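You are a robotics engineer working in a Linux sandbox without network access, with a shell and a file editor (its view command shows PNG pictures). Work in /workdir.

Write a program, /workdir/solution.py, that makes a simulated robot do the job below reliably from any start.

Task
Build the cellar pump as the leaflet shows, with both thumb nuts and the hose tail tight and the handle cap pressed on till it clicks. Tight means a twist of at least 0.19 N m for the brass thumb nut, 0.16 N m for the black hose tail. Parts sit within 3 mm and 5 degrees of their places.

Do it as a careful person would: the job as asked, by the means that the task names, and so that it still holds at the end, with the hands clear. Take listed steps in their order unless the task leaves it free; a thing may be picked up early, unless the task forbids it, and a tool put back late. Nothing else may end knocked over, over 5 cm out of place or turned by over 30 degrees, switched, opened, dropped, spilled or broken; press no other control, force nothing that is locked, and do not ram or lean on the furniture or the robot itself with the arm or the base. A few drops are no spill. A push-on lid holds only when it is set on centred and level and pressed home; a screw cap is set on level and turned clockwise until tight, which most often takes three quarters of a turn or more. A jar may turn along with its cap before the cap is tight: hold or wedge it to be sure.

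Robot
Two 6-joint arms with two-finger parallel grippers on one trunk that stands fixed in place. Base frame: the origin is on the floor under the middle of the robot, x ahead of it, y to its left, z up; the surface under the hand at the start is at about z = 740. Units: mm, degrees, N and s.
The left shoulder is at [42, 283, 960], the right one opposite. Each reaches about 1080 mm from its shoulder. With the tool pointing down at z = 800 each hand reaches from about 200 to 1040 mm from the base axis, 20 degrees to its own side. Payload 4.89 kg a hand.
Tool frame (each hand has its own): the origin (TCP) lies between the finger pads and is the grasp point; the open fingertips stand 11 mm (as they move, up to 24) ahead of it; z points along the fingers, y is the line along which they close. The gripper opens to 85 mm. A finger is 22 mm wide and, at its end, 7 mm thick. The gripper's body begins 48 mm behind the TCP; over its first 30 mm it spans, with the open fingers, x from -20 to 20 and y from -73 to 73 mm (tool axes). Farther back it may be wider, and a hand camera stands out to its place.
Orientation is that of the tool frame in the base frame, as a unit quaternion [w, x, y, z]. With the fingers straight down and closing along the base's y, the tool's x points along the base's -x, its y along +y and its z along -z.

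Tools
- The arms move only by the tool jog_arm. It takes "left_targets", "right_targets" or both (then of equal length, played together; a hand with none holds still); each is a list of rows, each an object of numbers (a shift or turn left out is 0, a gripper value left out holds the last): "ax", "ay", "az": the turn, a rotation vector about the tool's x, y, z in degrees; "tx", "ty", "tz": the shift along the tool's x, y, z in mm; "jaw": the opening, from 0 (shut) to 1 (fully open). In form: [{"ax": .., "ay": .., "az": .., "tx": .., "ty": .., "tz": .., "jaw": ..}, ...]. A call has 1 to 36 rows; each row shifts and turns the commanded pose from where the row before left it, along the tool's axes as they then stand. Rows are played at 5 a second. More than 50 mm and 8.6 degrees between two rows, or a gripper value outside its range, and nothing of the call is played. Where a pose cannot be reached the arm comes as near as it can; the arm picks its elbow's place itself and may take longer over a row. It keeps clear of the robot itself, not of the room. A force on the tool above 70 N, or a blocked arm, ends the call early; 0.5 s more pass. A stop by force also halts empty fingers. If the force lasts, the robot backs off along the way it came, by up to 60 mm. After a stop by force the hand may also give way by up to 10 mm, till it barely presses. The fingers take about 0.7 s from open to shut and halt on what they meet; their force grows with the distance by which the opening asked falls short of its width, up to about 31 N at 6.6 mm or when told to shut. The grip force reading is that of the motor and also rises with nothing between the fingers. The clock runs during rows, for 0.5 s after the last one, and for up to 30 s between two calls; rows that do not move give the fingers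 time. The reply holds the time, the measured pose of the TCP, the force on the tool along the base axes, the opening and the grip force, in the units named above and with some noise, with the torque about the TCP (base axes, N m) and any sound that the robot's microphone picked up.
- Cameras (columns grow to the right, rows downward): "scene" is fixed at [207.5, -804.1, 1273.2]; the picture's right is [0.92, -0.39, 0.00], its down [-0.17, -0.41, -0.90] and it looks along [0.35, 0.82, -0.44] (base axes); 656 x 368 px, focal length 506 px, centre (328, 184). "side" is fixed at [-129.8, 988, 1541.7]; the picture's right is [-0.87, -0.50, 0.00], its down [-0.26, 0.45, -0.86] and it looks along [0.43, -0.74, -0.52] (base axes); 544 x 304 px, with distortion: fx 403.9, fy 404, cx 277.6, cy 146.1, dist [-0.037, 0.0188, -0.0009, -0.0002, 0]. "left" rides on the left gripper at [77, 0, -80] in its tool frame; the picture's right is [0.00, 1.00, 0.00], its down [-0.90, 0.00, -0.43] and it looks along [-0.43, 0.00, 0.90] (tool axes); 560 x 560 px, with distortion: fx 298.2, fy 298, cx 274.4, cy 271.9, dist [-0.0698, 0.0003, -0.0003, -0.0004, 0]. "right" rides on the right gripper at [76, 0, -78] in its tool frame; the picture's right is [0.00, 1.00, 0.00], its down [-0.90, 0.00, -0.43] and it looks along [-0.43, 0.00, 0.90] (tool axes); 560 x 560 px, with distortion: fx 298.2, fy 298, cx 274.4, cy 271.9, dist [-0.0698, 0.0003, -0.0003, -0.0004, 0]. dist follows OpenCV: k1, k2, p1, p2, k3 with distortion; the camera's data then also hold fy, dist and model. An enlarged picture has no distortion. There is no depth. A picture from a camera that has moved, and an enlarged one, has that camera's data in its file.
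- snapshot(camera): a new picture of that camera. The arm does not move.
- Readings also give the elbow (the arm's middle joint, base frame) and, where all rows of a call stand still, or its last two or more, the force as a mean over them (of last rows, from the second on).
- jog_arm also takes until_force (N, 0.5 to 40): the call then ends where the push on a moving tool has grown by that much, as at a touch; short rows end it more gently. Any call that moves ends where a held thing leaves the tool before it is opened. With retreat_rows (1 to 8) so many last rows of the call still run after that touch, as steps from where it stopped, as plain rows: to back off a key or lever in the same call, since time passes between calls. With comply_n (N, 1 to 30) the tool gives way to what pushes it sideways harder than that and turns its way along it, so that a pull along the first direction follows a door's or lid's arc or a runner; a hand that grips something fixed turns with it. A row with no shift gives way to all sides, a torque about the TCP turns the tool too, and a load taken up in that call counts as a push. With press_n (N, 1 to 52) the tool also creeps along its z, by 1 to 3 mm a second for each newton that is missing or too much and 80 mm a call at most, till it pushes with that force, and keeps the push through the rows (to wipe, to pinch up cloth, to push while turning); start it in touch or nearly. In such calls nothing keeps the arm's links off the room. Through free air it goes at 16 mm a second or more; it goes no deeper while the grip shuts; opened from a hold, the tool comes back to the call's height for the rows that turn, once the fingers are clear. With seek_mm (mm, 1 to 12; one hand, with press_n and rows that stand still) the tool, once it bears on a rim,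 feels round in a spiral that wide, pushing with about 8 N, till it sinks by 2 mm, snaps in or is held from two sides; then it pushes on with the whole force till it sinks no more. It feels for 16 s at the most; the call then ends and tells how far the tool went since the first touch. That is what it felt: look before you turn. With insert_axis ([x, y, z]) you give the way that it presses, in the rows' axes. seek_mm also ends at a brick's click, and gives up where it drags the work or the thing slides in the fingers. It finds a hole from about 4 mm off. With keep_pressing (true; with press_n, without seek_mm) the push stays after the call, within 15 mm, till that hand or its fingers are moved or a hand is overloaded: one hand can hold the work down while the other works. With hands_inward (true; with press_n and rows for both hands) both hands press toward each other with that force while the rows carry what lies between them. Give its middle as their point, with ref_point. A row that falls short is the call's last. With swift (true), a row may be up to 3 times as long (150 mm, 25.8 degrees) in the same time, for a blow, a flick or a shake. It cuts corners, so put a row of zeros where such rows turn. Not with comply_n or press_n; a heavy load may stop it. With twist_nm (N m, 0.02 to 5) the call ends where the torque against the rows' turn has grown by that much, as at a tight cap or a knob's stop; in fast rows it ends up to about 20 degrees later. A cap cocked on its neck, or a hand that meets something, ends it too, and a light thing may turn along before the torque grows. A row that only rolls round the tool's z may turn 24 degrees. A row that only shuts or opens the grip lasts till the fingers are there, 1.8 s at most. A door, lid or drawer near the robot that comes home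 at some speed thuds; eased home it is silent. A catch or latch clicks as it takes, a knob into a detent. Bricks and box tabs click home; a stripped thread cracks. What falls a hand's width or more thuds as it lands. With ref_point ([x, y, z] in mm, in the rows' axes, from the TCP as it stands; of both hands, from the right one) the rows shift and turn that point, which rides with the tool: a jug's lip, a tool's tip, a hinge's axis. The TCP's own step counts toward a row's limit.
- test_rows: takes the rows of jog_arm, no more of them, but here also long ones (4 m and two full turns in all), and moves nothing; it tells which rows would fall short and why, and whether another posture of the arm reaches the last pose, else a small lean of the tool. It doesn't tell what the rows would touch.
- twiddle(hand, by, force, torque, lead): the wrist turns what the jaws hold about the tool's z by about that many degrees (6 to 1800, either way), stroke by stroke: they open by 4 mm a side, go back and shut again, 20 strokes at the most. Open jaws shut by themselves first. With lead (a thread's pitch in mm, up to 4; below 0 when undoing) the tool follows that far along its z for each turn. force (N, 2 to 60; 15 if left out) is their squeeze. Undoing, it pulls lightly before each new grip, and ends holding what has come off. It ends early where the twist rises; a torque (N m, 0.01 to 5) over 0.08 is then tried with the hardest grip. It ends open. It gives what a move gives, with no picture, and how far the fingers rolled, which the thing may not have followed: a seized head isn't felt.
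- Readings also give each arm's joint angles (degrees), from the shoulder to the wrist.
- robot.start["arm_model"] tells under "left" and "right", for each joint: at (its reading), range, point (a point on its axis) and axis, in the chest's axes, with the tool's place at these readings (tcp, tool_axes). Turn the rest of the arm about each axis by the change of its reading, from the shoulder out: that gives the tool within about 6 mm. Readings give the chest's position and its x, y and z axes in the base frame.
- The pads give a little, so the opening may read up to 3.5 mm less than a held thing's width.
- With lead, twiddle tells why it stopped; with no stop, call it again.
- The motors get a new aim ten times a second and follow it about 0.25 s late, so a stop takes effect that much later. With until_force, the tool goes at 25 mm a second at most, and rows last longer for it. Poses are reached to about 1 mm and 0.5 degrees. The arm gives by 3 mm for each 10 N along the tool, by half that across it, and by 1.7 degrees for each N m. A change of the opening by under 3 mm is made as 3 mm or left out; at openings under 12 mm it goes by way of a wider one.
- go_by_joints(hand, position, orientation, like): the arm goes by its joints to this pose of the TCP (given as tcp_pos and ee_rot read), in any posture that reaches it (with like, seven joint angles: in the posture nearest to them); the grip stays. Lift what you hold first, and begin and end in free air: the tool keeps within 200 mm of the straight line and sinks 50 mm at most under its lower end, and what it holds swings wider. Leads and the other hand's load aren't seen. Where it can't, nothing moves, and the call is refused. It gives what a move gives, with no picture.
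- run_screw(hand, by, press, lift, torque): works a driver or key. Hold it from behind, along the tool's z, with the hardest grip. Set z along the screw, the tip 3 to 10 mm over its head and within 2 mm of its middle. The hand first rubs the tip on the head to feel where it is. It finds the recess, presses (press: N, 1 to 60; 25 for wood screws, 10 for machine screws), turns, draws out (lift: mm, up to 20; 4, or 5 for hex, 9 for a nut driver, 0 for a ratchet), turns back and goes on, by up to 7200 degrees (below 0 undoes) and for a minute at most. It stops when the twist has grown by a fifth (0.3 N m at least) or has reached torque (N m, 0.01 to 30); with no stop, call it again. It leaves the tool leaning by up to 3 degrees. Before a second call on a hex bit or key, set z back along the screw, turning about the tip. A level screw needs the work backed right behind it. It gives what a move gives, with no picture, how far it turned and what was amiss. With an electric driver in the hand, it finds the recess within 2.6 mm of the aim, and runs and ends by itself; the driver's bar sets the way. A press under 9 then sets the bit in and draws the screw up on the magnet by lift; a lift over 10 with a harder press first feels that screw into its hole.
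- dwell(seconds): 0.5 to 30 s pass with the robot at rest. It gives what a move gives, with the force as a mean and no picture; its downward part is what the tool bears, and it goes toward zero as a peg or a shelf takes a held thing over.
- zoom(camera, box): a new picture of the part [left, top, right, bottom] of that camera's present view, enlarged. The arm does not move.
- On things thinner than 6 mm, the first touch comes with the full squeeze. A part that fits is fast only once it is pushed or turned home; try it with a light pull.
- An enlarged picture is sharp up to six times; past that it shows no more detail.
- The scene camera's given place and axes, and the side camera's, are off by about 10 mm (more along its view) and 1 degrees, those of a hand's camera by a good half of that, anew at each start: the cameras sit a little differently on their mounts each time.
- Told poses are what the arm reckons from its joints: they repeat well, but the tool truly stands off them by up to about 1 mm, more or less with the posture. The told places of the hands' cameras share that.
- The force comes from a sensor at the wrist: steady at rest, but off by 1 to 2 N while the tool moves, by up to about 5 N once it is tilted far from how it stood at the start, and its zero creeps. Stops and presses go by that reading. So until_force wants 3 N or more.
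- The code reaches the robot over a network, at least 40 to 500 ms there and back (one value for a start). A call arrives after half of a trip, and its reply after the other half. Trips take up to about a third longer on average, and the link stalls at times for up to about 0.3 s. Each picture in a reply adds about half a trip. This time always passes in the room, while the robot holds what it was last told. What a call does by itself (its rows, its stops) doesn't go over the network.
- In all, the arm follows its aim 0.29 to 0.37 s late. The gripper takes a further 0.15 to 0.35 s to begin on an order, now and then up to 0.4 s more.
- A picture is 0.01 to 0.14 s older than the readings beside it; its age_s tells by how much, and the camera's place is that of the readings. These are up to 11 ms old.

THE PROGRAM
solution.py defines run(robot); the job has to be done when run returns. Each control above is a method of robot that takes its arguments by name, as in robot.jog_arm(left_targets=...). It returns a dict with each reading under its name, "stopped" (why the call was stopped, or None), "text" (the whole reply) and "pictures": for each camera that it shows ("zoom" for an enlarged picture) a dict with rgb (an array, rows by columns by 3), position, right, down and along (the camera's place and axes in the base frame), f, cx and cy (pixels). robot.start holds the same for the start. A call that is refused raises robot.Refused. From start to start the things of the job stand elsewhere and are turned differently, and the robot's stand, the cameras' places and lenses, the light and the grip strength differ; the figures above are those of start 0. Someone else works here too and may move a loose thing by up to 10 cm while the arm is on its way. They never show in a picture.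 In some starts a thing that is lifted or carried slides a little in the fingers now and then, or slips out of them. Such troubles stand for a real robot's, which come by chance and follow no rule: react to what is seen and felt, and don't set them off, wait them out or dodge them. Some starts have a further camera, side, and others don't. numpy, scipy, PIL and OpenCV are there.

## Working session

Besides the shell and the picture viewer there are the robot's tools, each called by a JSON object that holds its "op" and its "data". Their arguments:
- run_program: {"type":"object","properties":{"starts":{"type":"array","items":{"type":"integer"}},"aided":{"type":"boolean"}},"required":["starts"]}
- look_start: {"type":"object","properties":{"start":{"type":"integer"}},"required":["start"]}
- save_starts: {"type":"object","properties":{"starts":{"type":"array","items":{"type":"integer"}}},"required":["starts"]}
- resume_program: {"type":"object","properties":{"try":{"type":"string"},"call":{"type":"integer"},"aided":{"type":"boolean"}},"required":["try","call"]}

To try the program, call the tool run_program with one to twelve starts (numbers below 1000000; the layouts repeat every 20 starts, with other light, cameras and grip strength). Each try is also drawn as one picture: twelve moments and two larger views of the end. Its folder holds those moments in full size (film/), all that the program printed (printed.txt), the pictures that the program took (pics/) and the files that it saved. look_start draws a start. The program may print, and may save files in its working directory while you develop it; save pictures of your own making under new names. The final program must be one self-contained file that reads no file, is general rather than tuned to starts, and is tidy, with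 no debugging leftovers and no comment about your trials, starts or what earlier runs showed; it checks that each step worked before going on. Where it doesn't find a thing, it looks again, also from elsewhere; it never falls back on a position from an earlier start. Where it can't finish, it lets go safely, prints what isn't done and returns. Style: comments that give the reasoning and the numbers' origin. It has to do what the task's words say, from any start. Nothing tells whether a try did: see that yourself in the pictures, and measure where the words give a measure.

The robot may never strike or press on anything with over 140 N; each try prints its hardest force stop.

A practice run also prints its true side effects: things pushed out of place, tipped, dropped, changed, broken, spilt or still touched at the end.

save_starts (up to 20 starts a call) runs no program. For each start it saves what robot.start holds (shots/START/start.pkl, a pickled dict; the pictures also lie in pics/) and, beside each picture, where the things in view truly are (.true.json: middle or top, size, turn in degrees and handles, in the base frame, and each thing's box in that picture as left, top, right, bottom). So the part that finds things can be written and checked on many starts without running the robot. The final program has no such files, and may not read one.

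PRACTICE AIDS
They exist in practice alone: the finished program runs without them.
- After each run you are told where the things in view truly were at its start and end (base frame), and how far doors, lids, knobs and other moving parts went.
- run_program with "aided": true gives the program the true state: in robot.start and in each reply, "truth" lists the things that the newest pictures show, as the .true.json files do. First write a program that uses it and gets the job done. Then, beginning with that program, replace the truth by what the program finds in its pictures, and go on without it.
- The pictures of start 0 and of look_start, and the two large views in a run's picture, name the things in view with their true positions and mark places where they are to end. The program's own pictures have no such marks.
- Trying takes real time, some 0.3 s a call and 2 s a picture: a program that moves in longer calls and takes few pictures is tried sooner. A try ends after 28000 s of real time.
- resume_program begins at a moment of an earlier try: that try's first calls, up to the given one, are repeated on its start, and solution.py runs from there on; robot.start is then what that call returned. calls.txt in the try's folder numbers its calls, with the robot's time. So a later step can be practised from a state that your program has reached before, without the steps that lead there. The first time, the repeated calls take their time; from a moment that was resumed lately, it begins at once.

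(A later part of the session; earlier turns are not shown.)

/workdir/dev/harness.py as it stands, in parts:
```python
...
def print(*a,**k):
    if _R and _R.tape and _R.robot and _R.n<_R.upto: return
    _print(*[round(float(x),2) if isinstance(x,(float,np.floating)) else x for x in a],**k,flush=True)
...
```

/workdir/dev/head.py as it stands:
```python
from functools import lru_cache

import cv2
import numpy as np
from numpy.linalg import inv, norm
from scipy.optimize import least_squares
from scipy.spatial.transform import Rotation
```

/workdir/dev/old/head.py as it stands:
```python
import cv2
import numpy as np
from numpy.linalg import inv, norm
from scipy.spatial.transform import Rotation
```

```bash
cd /workdir/dev; cat p3_vision.py p4_hand.py
```

```text
# ------------------------------------------------------------------ pictures and model fitting


class View:
    """One undistorted picture with its camera's pose (x right, y down, z along the view)."""

    def __init__(self, picture, correction=np.eye(4)):
        self.told = np.eye(4)
        axes = np.column_stack([picture['right'], picture['down'], picture['along']])
        self.told[:3, :3] = Rotation.from_matrix(axes).as_matrix()
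        self.told[:3, 3] = picture['position']
        self.camera = self.told @ correction
        # Pixel i covers i to i + 1 in the camera's data; arrays index its middle.
        self.f, self.centre = picture['f'], np.array([picture['cx'], picture['cy']]) - 0.5
        self.rgb = np.ascontiguousarray(picture['rgb'])
        self.size = np.array(self.rgb.shape[1::-1])
        self.screens = []  # (solids, pose) of things that may stand in the way
        # The square root lifts the faint edges within black parts.
        smooth = cv2.GaussianBlur(np.sqrt(self.rgb.astype(np.float32) + 20) * 20, (0, 0), 1.0)
        gx = cv2.Sobel(smooth, cv2.CV_32F, 1, 0, scale=0.125)
        gy = cv2.Sobel(smooth, cv2.CV_32F, 0, 1, scale=0.125)
        self.tensor = np.dstack([(gx * gx).mean(2), (gx * gy).mean(2), (gy * gy).mean(2)])
        self.grain = float(np.sqrt(np.median(self.tensor[..., 0] + self.tensor[..., 2])))

    @property
    def eye(self):
        return self.camera[:3, 3]

    def pixels(self, points):
        p = place(inv(self.camera), points)
        return self.centre + self.f * p[..., :2] / np.maximum(p[..., 2:], 1e-3)

    def scale(self, point):
        """Pixels to the millimetre at this point."""
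        return self.f / place(inv(self.camera), point)[2]

    def shows(self, points, border=3):
        uv = self.pixels(points)
        return ((uv > border) & (uv < self.size - 1 - border)).all(-1)

    def on_plane(self, pixel, z):
        ray = self.camera[:3, :3] @ np.r_[(np.asarray(pixel) - self.centre) / self.f, 1.0]
        return self.eye + ray * (z - self.eye[2]) / ray[2]

    def seen_edges(self, solids, T, step, screens=()):
        """The model's edge points and directions, in its own frame, that this picture can show."""
        eye = place(inv(T), self.eye)
        points, tangents = edges(solids, eye, step)
        keep = self.shows(place(T, points))
        for others, at in [(solids, T), *self.screens, *screens]:
            local = inv(at) @ T
            keep[keep] = ~hidden(others, place(local, points[keep]), place(local, eye))
        return points[keep], tangents[keep]

    def normals(self, points, tangents):
        along = unit(self.pixels(points + 0.1 * tangents) - self.pixels(points))
        return np.c_[-along[:, 1], along[:, 0]]

    def strength(self, uv, normals):
        """How much more the picture changes across an edge than along it, at these pixels."""
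        uv = uv.astype(np.float32)
        xx, xy, yy = np.moveaxis(cv2.remap(self.tensor, uv[..., 0], uv[..., 1], cv2.INTER_LINEAR), -1, 0)
        nx, ny = normals[:, :1], normals[:, 1:]
        across = np.maximum(xx * nx * nx + 2 * xy * nx * ny + yy * ny * ny, 0)
        return np.sqrt(across) - 2 * np.sqrt(np.maximum(xx + yy - across, 0))

    def match(self, points, tangents, sigma):
        """For each model point the offset (px) to the picture's edges within about sigma (px),
        how sure that is (0 to 1), and the change of the offset with the point's place."""
        uv, normals = self.pixels(points), self.normals(points, tangents)
        offsets = np.arange(-np.ceil(3 * sigma + 1), np.ceil(3 * sigma + 1) + 1)
        s = self.strength(uv[:, None] + normals[:, None] * offsets[:, None], normals)
        left, middle, right = s[:, :-2], s[:, 1:-1], s[:, 2:]
        peak = (middle > left) & (middle >= right) & (middle > 0)
        where = offsets[1:-1] + 0.5 * (left - right) / np.minimum(left - 2 * middle + right, -1e-6)
        where = np.where(peak, where, 0)
        clear = middle ** 2 / (middle ** 2 + (2.5 * self.grain + 0.4) ** 2)
        weight = peak * clear * np.exp(-0.5 * (where / sigma) ** 2)
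        p = place(inv(self.camera), points)
        slope = np.c_[normals, -(normals * p[:, :2]).sum(1) / p[:, 2]] * (self.f / p[:, 2:])
        return ((weight * where).sum(1) / (weight.sum(1) + 1e-9), weight.max(1),
                slope @ self.camera[:3, :3].T)


def fit(solids, T, views, reach=3.0, trust=(3.0, 3.0), screens=()):
    """Moves a model from pose T till its edges lie on those in the views.

    Edges are first sought about `reach` mm round the model's, then ever closer. `trust` tells
    how far (mm, degrees) the true pose may be from T; it holds what the views leave open.
    Gives the pose and the share of the model's edges that each view bears out."""
    start = T
    stiffness = np.repeat(1 / np.square(trust), 3)
    sigmas = np.geomspace(reach, 0.2, int(2.5 * np.log(reach / 0.2)) + 2)
    for stage, sigma in enumerate(sigmas):
        if stage % 3 == 0:
            steps = [max(0.6, 3.5 / view.scale(T[:3, 3])) for view in views]
            seen = [view.seen_edges(solids, T, step, screens) for view, step in zip(views, steps)]
            if sum(len(points) for points, _ in seen) < 12:
                return T, [0.0] * len(views)
            middle = np.vstack([points for points, _ in seen]).mean(0)
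        for _ in range(3):
            pivot = place(T, middle)
            normal = np.diag(stiffness)
            pull = stiffness * np.r_[place(start, middle) - pivot, rotvec(start @ inv(T))]
            support = []
            for view, step, (points, tangents) in zip(views, steps, seen):
                if len(points) < 6:
                    support.append(0.0)
                    continue
                points, scale = place(T, points), view.scale(pivot)
                offset, sure, slope = view.match(points, tangents @ T[:3, :3].T, max(sigma * scale, 0.9))
                rows = np.c_[slope, np.radians(np.cross(points - pivot, slope))]
                # Each 5 mm of edge counts as one measurement, good to 0.1 mm plus 0.3 px.
                weight = sure * step / 5 / ((0.1 + 0.3 * sigma) * scale + 0.3) ** 2
                normal += rows.T @ (rows * weight[:, None])
                pull += rows.T @ (weight * offset)
                support.append(float(sure.mean()))
            move = np.linalg.solve(normal, pull)
            T = shift(*move[:3]) @ about(pivot, turn(*move[3:])) @ T
    return T, support
# ------------------------------------------------------------------ one arm with its gripper and camera

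DOWN = turn(y=180)  # fingers straight down, the camera on the side of the robot
ROW_KEYS = ('tx', 'ty', 'tz', 'ax', 'ay', 'az')
STILL = {'tx': 0.0}
GIVE = np.array([0.15, 0.15, 0.3])  # mm that the tool gives for each newton, along its axes
# Joint limits that keep clear of the stretched and the folded elbow, of the wrist's flip and of
# the hand meeting its own forearm.
SOFT_LIMITS = np.array([(-160, 160), (-85, 105), (-1, 1), (10, 152), (0, 200), (20, 160), (-168, 168)])


class Trouble(Exception):
    """Something did not go as planned; the step is taken up again from a new look."""


def posture(T):
    """A tool pose as place, lean from straight down (two numbers) and turn about its own axis."""
    lean = swing(-UP, T[:3, 2])
    return np.r_[T[:3, 3], rotvec(lean)[:2], heading((inv(lean) @ T @ DOWN)[:3, 0])]


def tool_at(x, y, z, lean_x=0.0, lean_y=0.0, yaw=0.0):
    return shift(x, y, z) @ turn(lean_x, lean_y) @ turn(z=yaw) @ DOWN


class Hand:
    def __init__(self, robot, side):
        self.robot, self.side = robot, side
        self.sign = 1 if side == 'left' else -1
        self.read(robot.start)
        model = robot.start['arm_model'][side]
        self.zero, self.pivots, self.axes = (np.array(model[k], float) for k in ('at', 'point', 'axis'))
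        self.pivots += robot.start['chest position']
        self.zero_tool = self.aim = self.tool
        ranges = np.array(model['range'], float)
        self.limits = np.maximum(SOFT_LIMITS[:, 0], ranges[:, 0]), np.minimum(SOFT_LIMITS[:, 1], ranges[:, 1])
        self.lens = robot.start['pictures'][side]
        self.mount = inv(self.tool) @ View(self.lens).told
        self.correction = np.eye(4)  # from the camera's told pose to its true one

    def read(self, reply):
        w, *xyz = reply[f'{self.side}_ee_rot']
        self.tool = shift(*reply[f'{self.side}_tcp_pos'])
        self.tool[:3, :3] = Rotation.from_quat([*xyz, w]).as_matrix()
        self.joints = np.array(reply[f'{self.side}_joint angles'], float)
        self.force = np.array(reply[f'{self.side}_ft_force'], float)
        self.torque = np.array(reply[f'{self.side}_ft_torque'], float)
        self.gap = float(reply[f'{self.side}_finger_gap'])
        return reply

    # ---- kinematics

    def chain(self, joints):
        """The tool's pose, and a point on each joint's axis and its direction."""
        T, pivots, axes = np.eye(4), [], []
        for pivot, axis, change in zip(self.pivots, self.axes, joints - self.zero):
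            pivots.append(place(T, pivot))
            axes.append(T[:3, :3] @ axis)
            step = turn(*axis * change)
            step[:3, 3] = pivot - step[:3, :3] @ pivot
            T = T @ step
        return T @ self.zero_tool, np.array(pivots), np.array(axes)

    def bones(self, joints):
        """Points along the middle of the forearm, the wrist and the gripper."""
        T, pivots, _ = self.chain(joints)
        corners = [*pivots[3:], T[:3, 3]]
        return np.vstack([np.linspace(a, b, 8) for a, b in zip(corners, corners[1:])])

    def solve(self, goal, joints):
        """The joint angles for a pose near to that of the given ones; None if there are none."""
        for _ in range(12):
            T, pivots, axes = self.chain(joints)
            spin = cv2.Rodrigues(goal[:3, :3] @ T[:3, :3].T)[0].ravel()
            error = np.r_[goal[:3, 3] - T[:3, 3], 200 * spin]
            if norm(error) < 2:
                return joints
            J = np.c_[np.cross(axes, T[:3, 3] - pivots), 200 * axes].T
            change = np.degrees(J.T @ np.linalg.solve(J @ J.T + 25 * np.eye(6), error))
            joints = joints + change * min(1.0, 25 / np.abs(change).max())
        return None

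    def line(self, start, joints, goal):
        """A straight way from start to goal, as (first posture, last posture, last joints), turning
        whichever way round the wrist allows; None if the arm cannot follow it."""
        a, b = posture(start), posture(goal)
        short = wrap(b[5] - a[5])
        slack = np.minimum(self.limits[0], joints - 1), np.maximum(self.limits[1], joints + 1)
        for yaw in (short, short - np.copysign(360, short)):
            b[5], q = a[5] + yaw, joints
            count = 1 + int(max(norm((b - a)[:3]) / 90, norm((b - a)[3:5]) / 15, abs(yaw) / 45))
            for u in np.arange(1, count + 1) / count:
                q = self.solve(tool_at(*a + (b - a) * u), q)
                if q is None or (q < slack[0]).any() or (q > slack[1]).any():
                    break
            else:
                return a, b.copy(), q
        return None

    # ---- moving

    def jog(self, rows, **options):
        """Plays rows, and keeps track of the commanded pose, on which the next rows build.
        The arm comes to rest up to 0.5 mm off it, so one reading tells it only roughly."""
        reply = self.read(self.robot.jog_arm(**{f'{self.side}_targets': rows}, **options))
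        start = self.aim
        for row in rows:
            step = [row.get(key, 0.0) for key in ROW_KEYS]
            self.aim = self.aim @ shift(*step[:3]) @ turn(*step[3:])
        relaxed = self.tool @ shift(*-GIVE * (self.force @ self.tool[:3, :3]) * (norm(self.force) > 3))
        off = inv(self.aim) @ relaxed
        lost = reply['stopped'] or norm(off[:3, 3]) > 2 or norm(rotvec(off)) > 1
        far = norm(self.aim[:3, 3] - start[:3, 3]) > 100
        self.aim = relaxed if lost else (self.aim @ shift(*off[:3, 3] * (0.8 if far else 0.3))
                                         @ turn(*rotvec(off) * 0.3))
        return reply

    def rows_through(self, poses):
        steps = [inv(a) @ b for a, b in zip([self.aim, *poses], poses)]
        return [dict(zip(ROW_KEYS, map(float, np.r_[step[:3, 3], rotvec(step)]))) for step in steps]

    def go(self, goal, speed=1.0):
        """Moves straight to the goal through free air, easing in and out."""
        way = self.line(self.aim, self.joints, goal)
        if way is None:
            raise Trouble(f'the {self.side} arm cannot reach a pose')
        a, b, _ = way
        # A row may have 50 mm and 8.6 degrees.
        length = max(norm((b - a)[:3]) / 44, (norm((b - a)[3:5]) + abs(b[5] - a[5])) / 7.8) / speed
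        pace = np.r_[0.3, 0.7, np.ones(int(length)), 0.6, 0.25] if length > 0.25 else np.ones(1)
        poses = [tool_at(*a + (b - a) * u) for u in np.cumsum(pace) / pace.sum()]
        for first in range(0, len(poses), 34):
            reply = self.jog(self.rows_through(poses[first:first + 34]) + [STILL])
            if reply['stopped']:
                raise Trouble(f"the {self.side} arm was stopped: {reply['stopped']}")

    def settle(self, goal, within=0.6):
        """Goes to the goal, and again till the readings have it close enough across the tool."""
        for _ in range(5):
            self.go(goal)
            if norm((inv(goal) @ self.tool)[:2, 3]) < within:
                break

    def feel(self, goal, force, step=5.0):
        """Moves slowly toward the goal till the push has grown by `force`. Tells whether it has."""
        start, rest = self.aim, inv(self.aim) @ goal
        count = min(35, 1 + int(max(norm(rest[:3, 3]) / step, norm(rotvec(rest)) / 4)))
        poses = [start @ shift(*rest[:3, 3] * u) @ turn(*rotvec(rest) * u)
                 for u in np.arange(1, count + 1) / count]
        return bool(self.jog(self.rows_through(poses) + [STILL], until_force=force)['stopped'])

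    def jaws(self, gap):
        return self.jog([{'jaw': float(np.clip(gap / 85, 0, 1))}, STILL, STILL, STILL])

    # ---- looking

    def camera_over(self, point, away, lean_x=0.0, lean_y=0.0, yaw=0.0, inward=0.0):
        """The tool pose from which the camera sees the point `away` mm off: straight along the
        tool, or by `inward` degrees toward the fingers."""
        sight = place(turn(y=-inward), UP * away)
        return tool_at(*point, lean_x, lean_y, yaw) @ shift(*-self.mount[:3, 3] - sight)

    def eye(self, tool=None):
        return ((self.tool if tool is None else tool) @ self.mount @ self.correction)[:3, 3]

    def look(self, points, border=8.0):
        """An enlarged picture of the room round these points."""
        p = place(inv(self.tool @ self.mount @ self.correction), np.atleast_2d(points))
        depth = np.maximum(p[:, 2:], 20)
        xy = np.clip(p[:, :2] / depth, -1.2, 1.2)
        bent = xy * (1 + self.lens['dist'][0] * (xy * xy).sum(1, keepdims=True))
        uv = [self.lens['cx'], self.lens['cy']] + self.lens['f'] * bent
        side = min(self.lens['rgb'].shape[:2])
        # Past six times an enlarged picture shows no more.
        half = np.clip(np.ptp(uv, axis=0).max() / 2 + border * self.lens['f'] / depth.mean(),
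                       side / 11, side / 2)
        middle = np.clip((uv.min(0) + uv.max(0)) / 2, half, side - half)
        frame = [int(round(c)) for c in (*middle - half, *middle + half)]
        return View(self.robot.zoom(camera=self.side, box=frame)['pictures']['zoom'], self.correction)
```

```bash
cd /workdir/dev; cat p6_job.py; cat harness.py build.py devlib.py y_test.py
```

```text
# ------------------------------------------------------------------ the job


class Piece:
    """One step of the leaflet: a part, where it belongs and how it is held for that."""

    def __init__(self, part, seat, entry, tip, width, guide=None, spins=range(0, 360, 15)):
        self.part, self.name = part, part.name
        self.seat = shift(*seat)  # its place in the foot's frame
        self.entry = entry  # how far above that it first meets the pump
        self.tip, self.width = tip, width  # the fingertips' height on it, and its width there
        self.guide = guide  # the piece that guides it, if that is not the foot
        self.spins = spins  # the ways round in which the fingers may take it
        self.pose, self.fitted = None, False

    def grip(self, spin):
        """The tool's pose in the part's frame when it holds it from above."""
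        return tool_at(0, 0, self.tip + tip_depth(self.width), yaw=spin)


def leaflet():
    strainer = Piece(STRAINER, (0, 0, 9.7), 25, 5, 58)
    casing = Piece(CASING, (0, 0, 29.6), 49, 5, 72, spins=(48, 132, 228, 312))
    shaft = Piece(SHAFT, (0, 0, 14), 42, 46, 6)
    impeller = Piece(IMPELLER, (0, 0, 35), 45, 24, 19.8, shaft)
    seal = Piece(SEAL, (0, 0, 50.4), 30, 4.5, 58.8, casing)
    motor = Piece(MOTOR, (0, 0, 58.4), 22, 54, 55.8)
    nuts = [Piece(NUT, (x, 0, 64.4), 14, 5, 25.6) for x in (-STUD, STUD)]
    poppet = Piece(POPPET, (0, -OUTLET, 61.7), 12, 17.5, 9.8, casing)
    tail = Piece(TAIL, (0, -OUTLET, 58), 33, 33, 21.6, casing)
    cap = Piece(CAP, (0, 0, 137.8), 9, 2.5, 58.2, motor)
    return [strainer, casing, shaft, impeller, seal, motor, *nuts, poppet, tail, cap]


class Job:
    def __init__(self, robot):
        self.robot = robot
        self.hands = [Hand(robot, 'right'), Hand(robot, 'left')]
        self.pieces = leaflet()
        self.foot = None

    def other(self, hand):
        return self.hands[hand is self.hands[0]]

    # ---- keeping clear

    def standing(self, skip=()):
        """The foot and the pieces that are not in a hand, as (part, pose)."""
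        held = [hand.piece for hand in self.hands]
        return [(FOOT, self.foot)] + [(piece.part, piece.pose) for piece in self.pieces
                                      if piece.pose is not None and piece not in (*held, *skip)]

    def room(self, points, skip=(), most=30.0):
        """The least distance from these points to anything on the bench."""
        local = place(inv(self.foot), points)
        least = min(most, distance(BENCH, local).min())
        low = local[:, 2] < 30 + most
        if low.any():
            least = min(least, distance(FIXTURES, local[low]).min())
        for part, T in self.standing(skip):
            near = norm(points - place(T, part.middle), axis=1) < part.radius + least
            if near.any():
                least = min(least, distance(part.solids, place(inv(T), points[near])).min())
        return float(least)

    def load(self, hand):
        """Points all over the gripper and what it holds, in the tool frame."""
        points = gripper_skin(round(hand.gap))
        return np.vstack([points, place(hand.grasp, hand.piece.part.skin)]) if hand.piece else points

    def way(self, hand, goal):
        """The lowest way to the goal that keeps 15 mm from everything, or as much as its ends do."""
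        points = self.load(hand)
        ends = [self.room(place(T, points)) for T in (hand.tool, goal)]
        top = max(hand.tool[2, 3], goal[2, 3])
        low = min(hand.tool[2, 3], goal[2, 3])
        for height in (None, *np.arange(low + 20, top, 30), *(top + np.arange(0, 240, 30))):
            stops = [goal]
            if height is not None:
                stops = [shift(z=height - T[2, 3]) @ T for T in (hand.tool, goal) if height > T[2, 3] + 1] + stops
            at, joints = hand.tool, hand.joints
            for stop in stops:
                line = hand.line(at, joints, stop)
                if line is None:
                    break
                a, b, joints = line
                count = 1 + int(norm((b - a)[:3]) / 15 + norm((b - a)[3:]) / 10)
                if not all(self.room(place(T, points), most=16) >= min(
                        15, ends[0] - 1 + 0.2 * norm(T[:3, 3] - hand.tool[:3, 3]),
                        ends[1] - 1 + 0.2 * norm(T[:3, 3] - goal[:3, 3]))
                        for T in (tool_at(*a + (b - a) * u) for u in np.arange(1, count + 1) / count)):
                    break
                at = stop
            else:
                return stops
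        return None

    def travel(self, hand, goal):
        """Takes one hand to a pose, with the other out of its way."""
        other = self.other(hand)
        if other.sign * (other.tool[1, 3] - self.foot[1, 3]) < 430 and not other.piece:
            self.park(other)
        self.move(hand, goal)

    def move(self, hand, goal):
        stops = self.way(hand, goal)
        if stops is None:
            raise Trouble(f'there is no free way for the {hand.side} hand')
        for stop in stops:
            hand.go(stop)

    def park(self, hand):
        self.move(hand, tool_at(520, self.foot[1, 3] + hand.sign * 520, self.foot[2, 3] + 280))

    def reaches(self, hand, goal):
        return hand.line(hand.zero_tool, hand.zero, goal) is not None

    # ---- measuring

    def calibrate(self, hand):
        """Finds how the camera truly sits on the hand, from the foot seen in six postures."""
        seen = []
        middle = np.array([0, 0, 25.0])
        for away, lean_x, lean_y, yaw in ((330, 0, 0, 0), (230, 0, 0, 0), (240, 0, -28, 0),
                                          (240, -28 * hand.sign, 0, 0), (230, 0, 0, -75), (230, 0, 0, 75)):
            self.travel(hand, hand.camera_over(place(self.foot, middle), away, lean_x, lean_y, yaw))
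            view = hand.look(place(self.foot, FOOT.skin), 15)
            T, (support,) = fit(FOOT.solids, self.foot, [view], 6.0, (8.0, 2.0))
            T, (support,) = fit(FOOT.solids, T, [view], 1.5, (8.0, 2.0))
            log('calibrate', hand.side, T[:3, 3], rotvec(T), support)
            if support > 0.45:
                seen.append((view.told, inv(view.camera) @ T))
        if len(seen) < 4:
            raise Trouble('the foot was not seen well enough')

        def unpack(x):
            return shift(*x[:3]) @ turn(*x[3:6]), shift(*x[6:9]) @ self.foot @ turn(*x[9:])

        def misfit(x, felt):
            # The arm's own errors are about 0.3 mm and 0.1 degrees, the mount's 5 mm and 0.5.
            correction, foot = unpack(x)
            poses = [told @ correction @ relative for told, relative in seen]
            return np.concatenate([np.r_[(place(T, middle) - place(foot, middle)) / 0.3,
                                         rotvec(T @ inv(foot)) / 0.1] for T in poses]
                                  + [x[:3] / 5, x[3:6] / 0.5, (foot[2, 3] - np.array(felt)) / 0.05])

        def solve(*felt):
            best = least_squares(misfit, np.zeros(12), loss='soft_l1', f_scale=2.0, args=(felt,))
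            hand.correction, self.foot = unpack(best.x)
            log('  correction', best.x[:6], 'foot', self.foot[:3, 3], rotvec(self.foot), 'cost', best.cost)

        # The pictures leave the height open by 2 mm; a light touch on the foot's bush settles it.
        solve()
        touch = tool_at(*place(self.foot, UP * (BUSH_TOP + tip_depth(0))), yaw=heading(self.foot[:3, 0]))
        hand.jaws(0)
        self.travel(hand, shift(z=8) @ touch)
        if not hand.feel(shift(z=-6) @ touch, 4, 0.7):
            raise Trouble('the foot was not felt where it was seen')
        log('  touch', hand.tool[:3, 3], hand.force)
        solve(hand.tool[2, 3] - tip_depth(0) - BUSH_TOP)
        self.move(hand, shift(z=90) @ touch)
        hand.jaws(85)

    def screens(self, skip):
        """Everything that may hide a thing, but for the pieces to skip."""
        found = [(part.solids, T) for part, T in self.standing(skip)] + [(FIXTURES[1:], self.foot)]
        for hand in self.hands:
            found.append((fingers(round(hand.gap)), hand.tool))
            if hand.piece and hand.piece not in skip:
                found.append((hand.piece.part.solids, hand.tool @ hand.grasp))
        return found

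    def measure(self, piece, at, views, reach=3.0, trust=(3.0, 4.0)):
        """Fits a piece near a pose. Gives its pose and how well the best view bears that out."""
        T, support = fit(piece.part.solids, at, views, reach, trust, self.screens([piece]))
        if piece.part.period is None:
            T = shift(*T[:3, 3] - at[:3, 3]) @ about(at[:3, 3], swing(at[:3, 2], T[:3, 2])) @ at
        log('  measure', piece.name, (inv(self.foot) @ T)[:3, 3], rotvec(inv(self.foot) @ swing(UP, T[:3, 2]) @ self.foot)[:2], wrap(heading(T[:3, 0]) - heading(self.foot[:3, 0])), np.array(support))
        return T, max(support)

    def pump(self, skip=()):
        """The pump as built so far, in the foot's frame."""
        return FOOT.solids + [Placed(piece.part.solids, inv(self.foot) @ piece.pose)
                              for piece in self.pieces if piece.fitted and piece not in skip]

    def watch(self, hand, points):
        """Brings the other hand to where its camera sees these points from the side, as near to
        square to this hand's view as the pump and the fingers allow."""
        helper, middle = self.other(hand), points.mean(0)
        own, bones = heading(hand.eye() - middle), hand.bones(hand.joints)
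        solids = [Placed(self.pump(), self.foot), Placed(fingers(round(hand.gap)), hand.tool)]
        choices = []
        for side in helper.sign * np.arange(50, 151, 20):
            lean = 30 * unit(np.cross(UP, turn(z=side)[:3, 0]))
            goal = helper.camera_over(middle, 330, *lean[:2], side - 180, 30)
            line = helper.line(helper.zero_tool, helper.zero, goal)
            if line and norm(helper.bones(line[2])[:, None] - bones, axis=2).min() > 150:
                shown = 1 - hidden(solids, points, helper.eye(goal)).mean()
                choices.append((shown * (0.3 + abs(np.sin(np.radians(side - own)))), side, goal))
        for _, _, goal in sorted(choices, key=lambda choice: choice[:2], reverse=True):
            if self.way(helper, goal):
                log('  watch', [(round(c[0], 2), int(c[1])) for c in choices], own)
                self.move(helper, goal)
                return [helper]
        return []

    def survey(self, hands, points, skip=()):
        """Pictures of the pump and of these points. No two arms agree to better than a millimetre,
        so each camera is then shifted till it has the foot where it is known to stand. Gives the
        views and the shift of the first."""
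        corners = place(self.foot, [(x, y, z) for x in (-80, 80) for y in (-45, 45) for z in (0, 40)])
        others = self.screens([piece for piece in self.pieces if piece.fitted or piece in skip])[1:]
        views, shifts = [], []
        for hand in hands:
            view = hand.look(np.vstack([points, corners]), 3)
            screens = others + [(piece.part.solids, self.where(piece)) for piece in skip]
            T, (support,) = fit(self.pump(skip), self.foot, [view], 2.0, (1.5, 0.25), screens)
            log('  survey', hand.side, (inv(self.foot) @ T)[:3, 3], rotvec(inv(self.foot) @ T), support)
            shifts.append(self.foot @ inv(T))
            view.camera = shifts[-1] @ view.camera
            views.append(view)
        return views, shifts[0]

    def where(self, piece):
        for hand in self.hands:
            if hand.piece is piece:
                return hand.tool @ hand.grasp
        return piece.pose

    # ---- picking up

    def mounting_pose(self, hand, piece, grasp, seat):
        """The tool's pose that puts the piece on its seat, turned as suits the hand best."""
        best = None
        points = gripper_skin(round(min(85, piece.width + 8)))
        for spin in np.arange(0, 360, 15 if piece.part.period is None else 180 if piece.part is CAP else 360):
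            goal = seat @ turn(z=spin) @ inv(grasp)
            mark = min(self.room(place(shift(z=3) @ goal, points), [piece]), 8) - abs(posture(goal)[5]) / 60
            if (best is None or mark > best[0]) and self.reaches(hand, goal):
                best = mark, goal
        return best

    def choose_grip(self, piece):
        best = None
        opening = min(85, piece.width + 16)
        points = gripper_skin(round(opening))
        for hand in self.hands:
            for spin in piece.spins:
                grip = piece.grip(spin)
                goal = piece.pose @ grip
                room = min(self.room(place(goal @ shift(z=-back), points), [piece]) for back in (2, 15, 30, 50))
                mark = 2 * min(room, 8) - abs(posture(goal)[5]) / 60 + 3 * np.tanh(hand.sign * (goal[1, 3] - self.foot[1, 3]) / 100)
                if not self.reaches(hand, goal):
                    continue
                if piece.part.period:
                    mounting = self.mounting_pose(hand, piece, inv(grip), self.foot @ piece.seat)
                    if mounting is None:
                        continue
                    mark += mounting[0]
                if best is None or mark > best[0]:
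                    best = mark, hand, grip, opening, room
        log('  grip', best[1].side, posture(piece.pose @ best[2]), 'room', best[4])
        return best[1:4]

    def pick(self, piece, hand, grip, opening):
        back = max(35, piece.part.height - piece.tip + 15)
        self.travel(hand, piece.pose @ grip @ shift(z=-back))
        hand.jaws(opening)
        views = []
        for last in (False, True):
            views.append(hand.look(place(piece.pose, piece.part.skin)))
            piece.pose, support = self.measure(piece, piece.pose, views)
            if angle(piece.pose[:3, 2], UP) < 3:
                piece.pose = about(place(piece.pose, piece.part.middle), swing(piece.pose[:3, 2], UP)) @ piece.pose
            if not last:
                hand.go(piece.pose @ grip @ shift(z=-back))
                if hand.feel(piece.pose @ grip, 6):
                    raise Trouble('touched')
        hand.settle(piece.pose @ grip)
        hand.jaws(piece.width - 5 if piece.part is SEAL else 0)
        log('  closed', hand.gap, hand.force)
        # The fingers draw it into the middle between them.
        grasp = inv(hand.tool) @ piece.pose
        hand.piece, hand.grasp = piece, shift(y=-grasp[1, 3]) @ grasp
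        hand.go(shift(z=45) @ hand.aim, 0.5)
        log('  lifted', hand.gap, hand.force, hand.grasp[:3, 3])

    # ---- putting on

    def align(self, hand, piece, hands):
        """Brings the piece over its seat; gives the tool's pose when it is home."""
        above = shift(z=piece.entry + 6)
        for _ in range(4):
            held = hand.tool @ hand.grasp
            views, offset = self.survey(hands, place(held, piece.part.skin), [piece])
            held, support = self.measure(piece, offset @ held, views, 2.5, (1.5, 1.5))
            hand.grasp = inv(offset @ hand.tool) @ held
            seat = self.foot @ piece.seat
            if piece.guide:
                guide, support = self.measure(piece.guide, piece.guide.pose, views, 1.5, (0.7, 0.7))
                mouth = piece.seat[:3, 3] + UP * piece.entry
                seat[:2, 3] = place(guide @ inv(piece.guide.seat), mouth)[:2] if piece.guide.part.period else place(guide, (mouth - piece.guide.seat[:3, 3]))[:2]
            level = swing(held[:3, 2], UP) @ held
            spin = wrap(heading(seat[:3, 0]) - heading(level[:3, 0]), piece.part.period) if piece.part.period else 0
            goal = turn(z=spin) @ level
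            goal[:3, 3] = seat[:3, 3]
            home = inv(offset) @ goal @ inv(hand.grasp)
            off = (above @ goal)[:3, 3] - held[:3, 3]
            log('  off', off, spin, angle(held[:3, 2], UP), 'grasp', hand.grasp[:3, 3], hand.grasp[:3, 2])
            hand.settle(above @ home, 0.45)
            if norm(off[:2]) < 1 and abs(spin) < 1:
                break
        return home

    def lower(self, hand, piece, home):
        touched = hand.feel(shift(z=max(piece.entry - 5, 2)) @ home, 5, 1.0)
        log('  entered', touched, hand.tool[:3, 3] - home[:3, 3], hand.force, hand.torque)
        if not touched:
            touched = hand.feel(shift(z=-6) @ home, 6, 2.0)
            log('  lowered', touched, hand.tool[:3, 3] - home[:3, 3], hand.force, hand.torque)

    def mount(self, hand, piece):
        home = self.mounting_pose(hand, piece, hand.grasp, self.foot @ piece.seat)[1]
        self.travel(hand, shift(z=piece.entry + 8) @ home)
        hands = [hand] + self.watch(hand, place(hand.tool @ hand.grasp, piece.part.skin[piece.part.skin[:, 2] < 15]))
        home = self.align(hand, piece, hands)
        self.lower(hand, piece, home)
        return hands

    def release(self, hand, piece, hands):
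        piece.pose = hand.tool @ hand.grasp
        hand.jaws(min(85, piece.width + 10))
        hand.piece = None
        hand.go(shift(z=piece.part.height - piece.tip + 25) @ hand.aim, 0.5)
        views, _ = self.survey(hands, place(piece.pose, piece.part.skin), [piece])
        piece.pose, support = self.measure(piece, piece.pose, views)
        piece.fitted = True


def run(robot):
    pass


# ==== DEV HARNESS (not part of the final program)
import pickle as _pk, os as _os, time as _time
np.set_printoptions(precision=2, suppress=True, linewidth=170)
def _pack(r):
    r=dict(r); r['pictures']={k:{**p,'rgb':cv2.imencode('.png',np.ascontiguousarray(p['rgb']),[cv2.IMWRITE_PNG_COMPRESSION,1])[1]} for k,p in r.get('pictures',{}).items()}; return r
def _unpack(r):
    r=dict(r); r['pictures']={k:{**p,'rgb':cv2.imdecode(p['rgb'],1)} for k,p in r.get('pictures',{}).items()}; return r
def _tape(path,most=10**9):
    out=[]
    with open(path,'rb') as f:
        while len(out)<most:
            try: out.append(_pk.load(f))
            except EOFError: break
    return out
class _End(BaseException): pass
class _Rec:
    def __init__(s, robot, replay=None, upto=0, state=None):
        s.robot=robot; s.n=0; s.upto=upto; s.tape=_tape(replay) if replay and upto else None; s.state=state
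        s.Refused=robot.Refused if robot else type('Refused',(Exception,),{})
        s.start=_unpack(_tape(replay,1)[0][2]) if replay else robot.start
        s.f=open('tape.pkl','wb') if robot else None; s.last=s.start; s.log('start',{},s.start)
        if state:
            s.n=state['n']
            for _ in range(s.n): s.log('skip',{},{})
    def log(s,name,kw,r):
        if s.f: _pk.dump((name,kw,_pack(r)),s.f); s.f.flush()
    def __getattr__(s,name):
        def call(**kw):
            s.n+=1
            if s.tape and s.n<=s.upto:
                if s.n>=len(s.tape): raise _End('end of tape')
                n2,kw2,r=s.tape[s.n]; r=_unpack(r); kw=kw2
                if n2!=name: raise _End(f'replay diverged at {s.n}: {name} vs {n2}')
                if 'refused' in r: raise s.Refused(r['refused'])
            elif s.robot is None: raise _End('end of replay')
            else:
                try: r=getattr(s.robot,name)(**kw)
                except s.Refused as e:
                    s.log(name,kw,{'refused':str(e)}); print(f'   [{s.n}] {name} REFUSED',e); raise
            s.log(name,kw,r); s.last=r
            extra=[l for l in r['text'].split('\n') if not l.startswith(('t:','left','right','chest','taken','truth')) and 'of its own' not in l and 'changed by as much as was asked' not in l]
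            if extra: print(f'   [{s.n}] {name}',' | '.join(extra)[:300])
            return r
        return call
_R=None
_print=print
def print(*a,**k):
    if _R and _R.tape and _R.robot and _R.n<_R.upto: return
    _print(*[round(float(x),2) if isinstance(x,(float,np.floating)) else x for x in a],**k,flush=True)
def log(*a): print(f'#{_R.n if _R else 0}',*a)
def _plain(o): return {k:v for k,v in vars(o).items() if isinstance(v,(np.ndarray,bool,int,float,type(None))) and k in KEEP}
KEEP=('tool','aim','joints','gap','force','torque','correction','grasp','pose','fitted','foot','table')
def checkpoint(job,label):
    st=dict(n=_R.n,label=label,job=_plain(job),hands=[(_plain(h),job.pieces.index(h.piece) if h.piece else None) for h in job.hands],pieces=[_plain(p) for p in job.pieces])
    if _R.robot: _pk.dump(st,open(f'ck_{label}.pkl','wb'))
    print('#### checkpoint',label,'call',_R.n,'cpu',_time.process_time())
def restore(job):
    st=_R.state
    if not st: return None
    vars(job).update(st['job'])
    for p,d in zip(job.pieces,st['pieces']): vars(p).update(d)
    for h,(d,k) in zip(job.hands,st['hands']): vars(h).update(d); h.piece=None if k is None else job.pieces[k]
    return st['label']
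_run=run
def run(robot):
    global _R
    _R=_Rec(robot,REPLAY,UPTO,_pk.load(open(STATE,'rb')) if STATE else None); t0=_time.process_time()
    try: _run(_R)
    finally: print('cpu',_time.process_time()-t0)
"""build.py : dev solution.py with the harness; build.py resume RUN LABEL : from a checkpoint; build.py replay RUN UPTO [CKRUN LABEL]; build.py final : the clean program"""
import sys,glob,re,os,pickle
def source(extra=True):
    fs=['/workdir/dev/head.py']+sorted(glob.glob('/workdir/dev/p[0-9]*.py'))+(sorted(glob.glob('/workdir/dev/y_*.py')) if extra else [])
    return '\n\n\n'.join(open(f).read().strip('\n') for f in fs)+'\n'
def rundir(r): return glob.glob(f'/workdir/runs/{r}*')[0]
def dev(a):
    tape=state=None; upto=0
    if a: tape=rundir(a[1])+'/tape.pkl'
    if a and a[0]=='resume': state=rundir(a[1])+f'/ck_{a[2]}.pkl'
    if a and a[0]=='replay':
        upto=int(a[2])
        if len(a)>3: state=rundir(a[3])+f'/ck_{a[4]}.pkl'
    if state and a[0]=='resume': print('resume at',os.path.basename(rundir(a[1])),'call',pickle.load(open(state,'rb'))['n'])
    return source()+f'\nREPLAY,UPTO,STATE={tape!r},{upto},{state!r}\n'+open('/workdir/dev/harness.py').read()
if __name__=='__main__':
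    a=sys.argv[1:]
    if a==['final']:
        s=source(False); s=re.sub(r'^ *(log|checkpoint)\(.*\n','',s,flags=re.M)
    else: s=dev(a)
    compile(s,'solution.py','exec'); open('/workdir/solution.py','w').write(s); print(len(s.split('\n')),'lines')
# dev only: load the program's parts and helpers for drawing
import pickle,sys,glob,time
sys.path.insert(0,'/workdir/dev')
from mont import mont
for f in ['/workdir/dev/head.py']+sorted(glob.glob('/workdir/dev/p[0-9]*.py')): exec(compile(open(f).read(),f,'exec'))
np.set_printoptions(precision=2,suppress=True,linewidth=170)
def load(f): return pickle.load(open(f,'rb'))
def draw(v,items,gamma=0.7,screens=()):
    a=(255*(v.rgb[:,:,::-1]/255.)**gamma).astype(np.uint8)
    for k,(solids,T) in enumerate(items):
        p,t=v.seen_edges(solids,T,max(.4,6/v.scale(T[:3,3])),screens)
        for u in v.pixels(place(T,p)): cv2.circle(a,(int(round(u[0]*4)),int(round(u[1]*4))),3,[(255,0,255),(0,255,0),(0,0,255)][k%3],-1,cv2.LINE_AA,2)
    return a
def tape(run):
    out=[]
    with open(glob.glob(f'/workdir/runs/{run}*/tape.pkl')[0],'rb') as f:
        while True:
            try: out.append(pickle.load(f))
            except EOFError: return out
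def pic(t,n):
    p=dict(list(t[n][2]['pictures'].values())[0]); p['rgb']=cv2.imdecode(p['rgb'],1); return p
def bgr(t,n,g=0.75):
    a=(255*(pic(t,n)['rgb'][:,:,::-1]/255.)**g).astype(np.uint8); cv2.putText(a,str(n),(5,25),0,.8,(0,0,255),2); return a
def toolof(r,side):
    w,*v=r[side+'_ee_rot']; T=shift(*r[side+'_tcp_pos']); T[:3,:3]=Rotation.from_quat([*v,w]).as_matrix(); return T
def offline(args,hook=None):
    """replay a tape offline with the current code: offline(['replay','008','100'])"""
    import build
    g={'__name__':'sol'}; exec(compile(build.dev(args),'sol','exec'),g)
    if hook: hook(g)
    try: g['run'](None)
    except g['_End'] as e: print('END',e)
    return g
def jobat(run,label):
    """the job as it stood at a checkpoint"""
    t=tape(run); st=load(glob.glob(f'/workdir/runs/{run}*/ck_{label}.pkl')[0])
    class R: pass
    r=R(); r.start=dict(t[0][2]); r.start['pictures']={k:{**p,'rgb':cv2.imdecode(p['rgb'],1)} for k,p in r.start['pictures'].items()}
    job=Job(r); vars(job).update(st['job'])
    for p,d in zip(job.pieces,st['pieces']): vars(p).update(d)
    for h,(d,k) in zip(job.hands,st['hands']): vars(h).update(d); h.piece=None if k is None else job.pieces[k]
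    return job,t
def log(*a): print(*a)
def checkpoint(*a): pass
NAMES={'strainer ring':'slotted strainer ring','casing':'yellow pump casing','shaft':'white ceramic shaft','impeller':'red impeller','sealing ring':'blue sealing ring','motor':'pump motor','thumb nut':'brass thumb nut','valve poppet':'green valve poppet','hose tail':'black hose tail','handle cap':'yellow handle cap'}
def things(r):
    t=r['truth']; return t['things'] if isinstance(t,dict) else t
def truth_setup(job,robot):
    th=list(things(robot.start))
    f=[t for t in th if t['name']=='pump foot'][0]; job.foot=shift(*f['centre'][:2],f['foot_top_z'][0])@turn(z=f['yaw'])
    for p in job.pieces:
        t=[t for t in th if t['name']==NAMES[p.name]][0]; th.remove(t)
        p.pose=shift(*t['centre'])@turn(z=t['yaw'])@shift(0,23.5*(p.part is CASING),-t['size'][2]/2)
        if p.part is TAIL: p.pose=shift(638,-232,769)@turn(z=188)@turn(y=104)@shift(0,0,-29.5)
def show(robot,name):
    for t in things(robot.last):
        if t['name']==NAMES.get(name,name): print('   truth',{k:v for k,v in t.items() if k not in('box','size')})
def run(robot):
    job=Job(robot); truth_setup(job,robot)
    if not restore(job):
        for h in job.hands: job.calibrate(h)
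        checkpoint(job,'cal')
    for k,piece in enumerate(job.pieces[:6]):
        if piece.fitted: continue
        log('=====',piece.name)
        hand,grip,opening=job.choose_grip(piece)
        job.pick(piece,hand,grip,opening)
        hands=job.mount(hand,piece)
        job.release(hand,piece,hands); show(robot,piece.name)
        checkpoint(job,str(k))
```

```bash
cd /workdir; ls runs; ls runs/*/ | head -80; ls shots/0 shots/0/*; ls start0/pics; cat dev/head.py; cat dev/mont.py; du -sh runs shots; df -h /workdir | tail -1
```

```text
002_start0
003_start0
004_start0
005_start4
006_start4
007_start4
008_start4
009_start4
010_start4
runs/002_start0/:
calls.txt
film.png
leaf.pkl
leaf.png
printed.txt
solution.py
z00.pkl
z00.png
z01.pkl
z01.png
z10.pkl
z10.png
z11.pkl
z11.png
z20.pkl
z20.png
z21.pkl
z21.png
zall.pkl
zall.png
zscene.pkl
zscene.png

runs/003_start0/:
calls.txt
cap_0.pkl
cap_0.png
cap_1.pkl
cap_1.png
cas_0.pkl
cas_0.png
cas_1.pkl
cas_1.png
film.png
foot_0.pkl
foot_0.png
foot_1.pkl
foot_1.png
hold_0.pkl
hold_0.png
hold_1.pkl
hold_1.png
imp_0.pkl
imp_0.png
imp_1.pkl
imp_1.png
l00.pkl
l00.png
l01.pkl
l01.png
l02.pkl
l02.png
l03.pkl
l03.png
l04.pkl
l04.png
l05.pkl
l05.png
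l06.pkl
l06.png
l07.pkl
l07.png
l08.pkl
l08.png
l09.pkl
l09.png
l10.pkl
l10.png
l11.pkl
l11.png
l12.pkl
l12.png
mot_0.pkl
mot_0.png
mot_1.pkl
mot_1.png
nut_0.pkl
nut_0.png
nut_1.pkl
shots/0/start.pkl

shots/0:
pics
start.pkl

shots/0/pics:
000_left.json
000_left.png
000_left.true.json
000_right.json
000_right.png
000_right.true.json
000_scene.json
000_scene.png
000_scene.true.json
000_side.json
000_side.png
000_side.true.json
000_left.json
000_left.png
000_right.json
000_right.png
000_scene.json
000_scene.png
000_side.json
000_side.png
from functools import lru_cache

import cv2
import numpy as np
from numpy.linalg import inv, norm
from scipy.optimize import least_squares
from scipy.spatial.transform import Rotation

import sys,cv2,numpy as np
def mont(files,cols,out='/tmp/v.png',size=None,flip=False,label=True):
    ims=[]
    for f in files:
        a=cv2.imread(f) if isinstance(f,str) else f
        if flip: a=a[::-1,::-1].copy()
        if size: a=cv2.resize(a,(size,int(size*a.shape[0]/a.shape[1])),interpolation=cv2.INTER_AREA if size<a.shape[1] else cv2.INTER_CUBIC)
        if label and isinstance(f,str): cv2.putText(a,'/'.join(f.split('/')[-1:])[:-4],(3,14),0,0.5,(0,255,255),1)
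        ims.append(a)
    h=max(a.shape[0] for a in ims); w=max(a.shape[1] for a in ims)
    rows=(len(ims)+cols-1)//cols
    M=np.zeros((rows*h,cols*w,3),np.uint8)
    for i,a in enumerate(ims): M[i//cols*h:i//cols*h+a.shape[0],i%cols*w:i%cols*w+a.shape[1]]=a
    cv2.imwrite(out,M)
if __name__=='__main__':
    out,cols,size,flip=sys.argv[1],int(sys.argv[2]),int(sys.argv[3]),int(sys.argv[4])
    mont(sys.argv[5:],cols,out,size or None,flip)
420M	runs
90M	shots
/dev/vda        252G  1.9G   80G   3% /
```

View /workdir/start0/pics/000_scene.png

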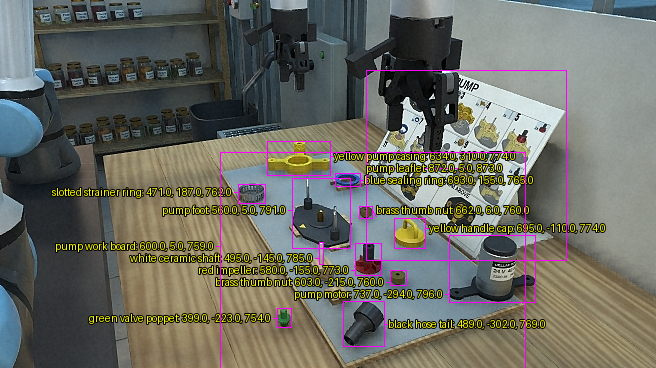

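```bash
cd /workdir; ls runs/003_start0 | tr '\n' ' '; ls runs/004_start0 | tr '\n' ' '; python3 -c "
import cv2
a=cv2.imread('runs/002_start0/leaf.png'); print(a.shape)"; cat shots/10/pics/000_scene.true.json | head -c 5000
```

```text
calls.txt cap_0.pkl cap_0.png cap_1.pkl cap_1.png cas_0.pkl cas_0.png cas_1.pkl cas_1.png film.png foot_0.pkl foot_0.png foot_1.pkl foot_1.png hold_0.pkl hold_0.png hold_1.pkl hold_1.png imp_0.pkl imp_0.png imp_1.pkl imp_1.png l00.pkl l00.png l01.pkl l01.png l02.pkl l02.png l03.pkl l03.png l04.pkl l04.png l05.pkl l05.png l06.pkl l06.png l07.pkl l07.png l08.pkl l08.png l09.pkl l09.png l10.pkl l10.png l11.pkl l11.png l12.pkl l12.png mot_0.pkl mot_0.png mot_1.pkl mot_1.png nut_0.pkl nut_0.png nut_1.pkl nut_1.png pop_0.pkl pop_0.png pop_1.pkl pop_1.png printed.txt seal_0.pkl seal_0.png seal_1.pkl seal_1.png shaft_0.pkl shaft_0.png shaft_1.pkl shaft_1.png solution.py str_0.pkl str_0.png str_1.pkl str_1.png tail_0.pkl tail_0.png tail_1.pkl tail_1.png calls.txt cap_0.pkl cap_0.png cap_1.pkl cap_1.png cap_2.pkl cap_2.png film.png foot_left_0.pkl foot_left_0.png foot_left_1.pkl foot_left_1.png foot_left_2.pkl foot_left_2.png foot_left_3.pkl foot_left_3.png foot_left_4.pkl foot_left_4.png foot_left_5.pkl foot_left_5.png foot_left_6.pkl foot_left_6.png foot_left_7.pkl foot_left_7.png foot_left_8.pkl foot_left_8.png foot_right_0.pkl foot_right_0.png foot_right_1.pkl foot_right_1.png foot_right_2.pkl foot_right_2.png foot_right_3.pkl foot_right_3.png foot_right_4.pkl foot_right_4.png foot_right_5.pkl foot_right_5.png foot_right_6.pkl foot_right_6.png foot_right_7.pkl foot_right_7.png foot_right_8.pkl foot_right_8.png imp_0.pkl imp_0.png imp_1.pkl imp_1.png imp_2.pkl imp_2.png mot_0.pkl mot_0.png mot_1.pkl mot_1.png mot_2.pkl mot_2.png nut_0.pkl nut_0.png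 nut_1.pkl nut_1.png nut_2.pkl nut_2.png pop_0.pkl pop_0.png pop_1.pkl pop_1.png pop_2.pkl pop_2.png printed.txt shaft_0.pkl shaft_0.png shaft_1.pkl shaft_1.png shaft_2.pkl shaft_2.png solution.py str_0.pkl str_0.png str_1.pkl str_1.png str_2.pkl str_2.png tail_0.pkl tail_0.png tail_1.pkl tail_1.png tail_2.pkl tail_2.png (560, 560, 3)
{"time_s": 0.0, "things": [{"name": "slotted strainer ring", "centre": [486.0, 163.0, 761.0], "size": [58.0, 58.0, 20.0], "yaw": 13.0, "tilt": 25, "foot_top_z": [738.0, 784.0], "box": [314, 257, 352, 292]}, {"name": "yellow pump casing", "centre": [649.0, 297.0, 774.0], "size": [156.0, 119.0, 44.0], "yaw": 55.0, "tilt": 0, "foot_top_z": [752.0, 796.0], "box": [145, 250, 252, 313]}, {"name": "white ceramic shaft", "centre": [545.0, -145.0, 785.0], "size": [6.0, 6.0, 66.0], "yaw": -90.0, "tilt": 0, "foot_top_z": [752.0, 818.0], "box": [371, 186, 374, 204]}, {"name": "red impeller", "centre": [615.0, -168.0, 773.0], "size": [47.0, 45.0, 43.0], "yaw": -166.0, "tilt": 0, "foot_top_z": [752.0, 795.0], "box": [337, 187, 357, 210]}, {"name": "blue sealing ring", "centre": [743.0, 155.0, 765.0], "size": [59.0, 59.0, 8.0], "yaw": -90.0, "tilt": 0, "foot_top_z": [761.0, 769.0], "box": [193, 232, 226, 247]}, {"name": "pump motor", "centre": [722.0, -314.0, 796.0], "size": [156.0, 68.0, 88.0], "yaw": -105.0, "tilt": 0, "foot_top_z": [752.0, 840.0], "box": [312, 149, 355, 191]}, {"name": "green valve poppet", "centre": [567.0, -365.0, 750.0], "size": [21.0, 21.0, 29.0], "yaw": -5.0, "tilt": 90, "foot_top_z": [738.0, 763.0], "box": [392, 184, 400, 191]}, {"name": "brass thumb nut", "centre": [720.0, 93.0, 760.0], "size": [26.0, 26.0, 16.0], "yaw": -74.0, "tilt": 0, "foot_top_z": [752.0, 768.0], "box": [233, 227, 247, 239]}, {"name": "brass thumb nut", "centre":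 [786.0, 64.0, 760.0], "size": [26.0, 26.0, 16.0], "yaw": -115.0, "tilt": 0, "foot_top_z": [752.0, 768.0], "box": [216, 217, 229, 228]}, {"name": "black hose tail", "centre": [481.0, -153.0, 762.0], "size": [40.0, 40.0, 59.0], "yaw": 149.0, "tilt": 86, "foot_top_z": [740.0, 784.0], "box": [387, 206, 418, 227]}, {"name": "yellow handle cap", "centre": [717.0, -68.0, 774.0], "size": [58.0, 58.0, 44.0], "yaw": 87.0, "tilt": 0, "foot_top_z": [752.0, 796.0], "box": [273, 193, 299, 217]}, {"name": "pump foot", "centre": [610.0, 5.0, 791.0], "size": [164.0, 100.0, 78.0], "yaw": -90.0, "tilt": 0, "foot_top_z": [752.0, 830.0], "box": [281, 186, 342, 247]}, {"name": "pump work board", "centre": [650.0, 5.0, 759.0], "size": [700.0, 320.0, 38.0], "yaw": -90.0, "tilt": 0, "foot_top_z": [740.0, 778.0], "box": [94, 177, 423, 347]}, {"name": "pump leaflet", "centre": [922.0, 5.0, 873.0], "size": [420.0, 193.0, 265.0], "yaw": -90.0, "tilt": 0, "foot_top_z": [740.0, 1005.0], "box": [78, 84, 278, 255]}]}
```

```bash
cd /workdir; python3 dev/mont.py /tmp/v.png 5 330 0 runs/003_start0/l0[0-9].png runs/003_start0/l1[0-2].png runs/002_start0/leaf.png
```

```text
(no output)
```

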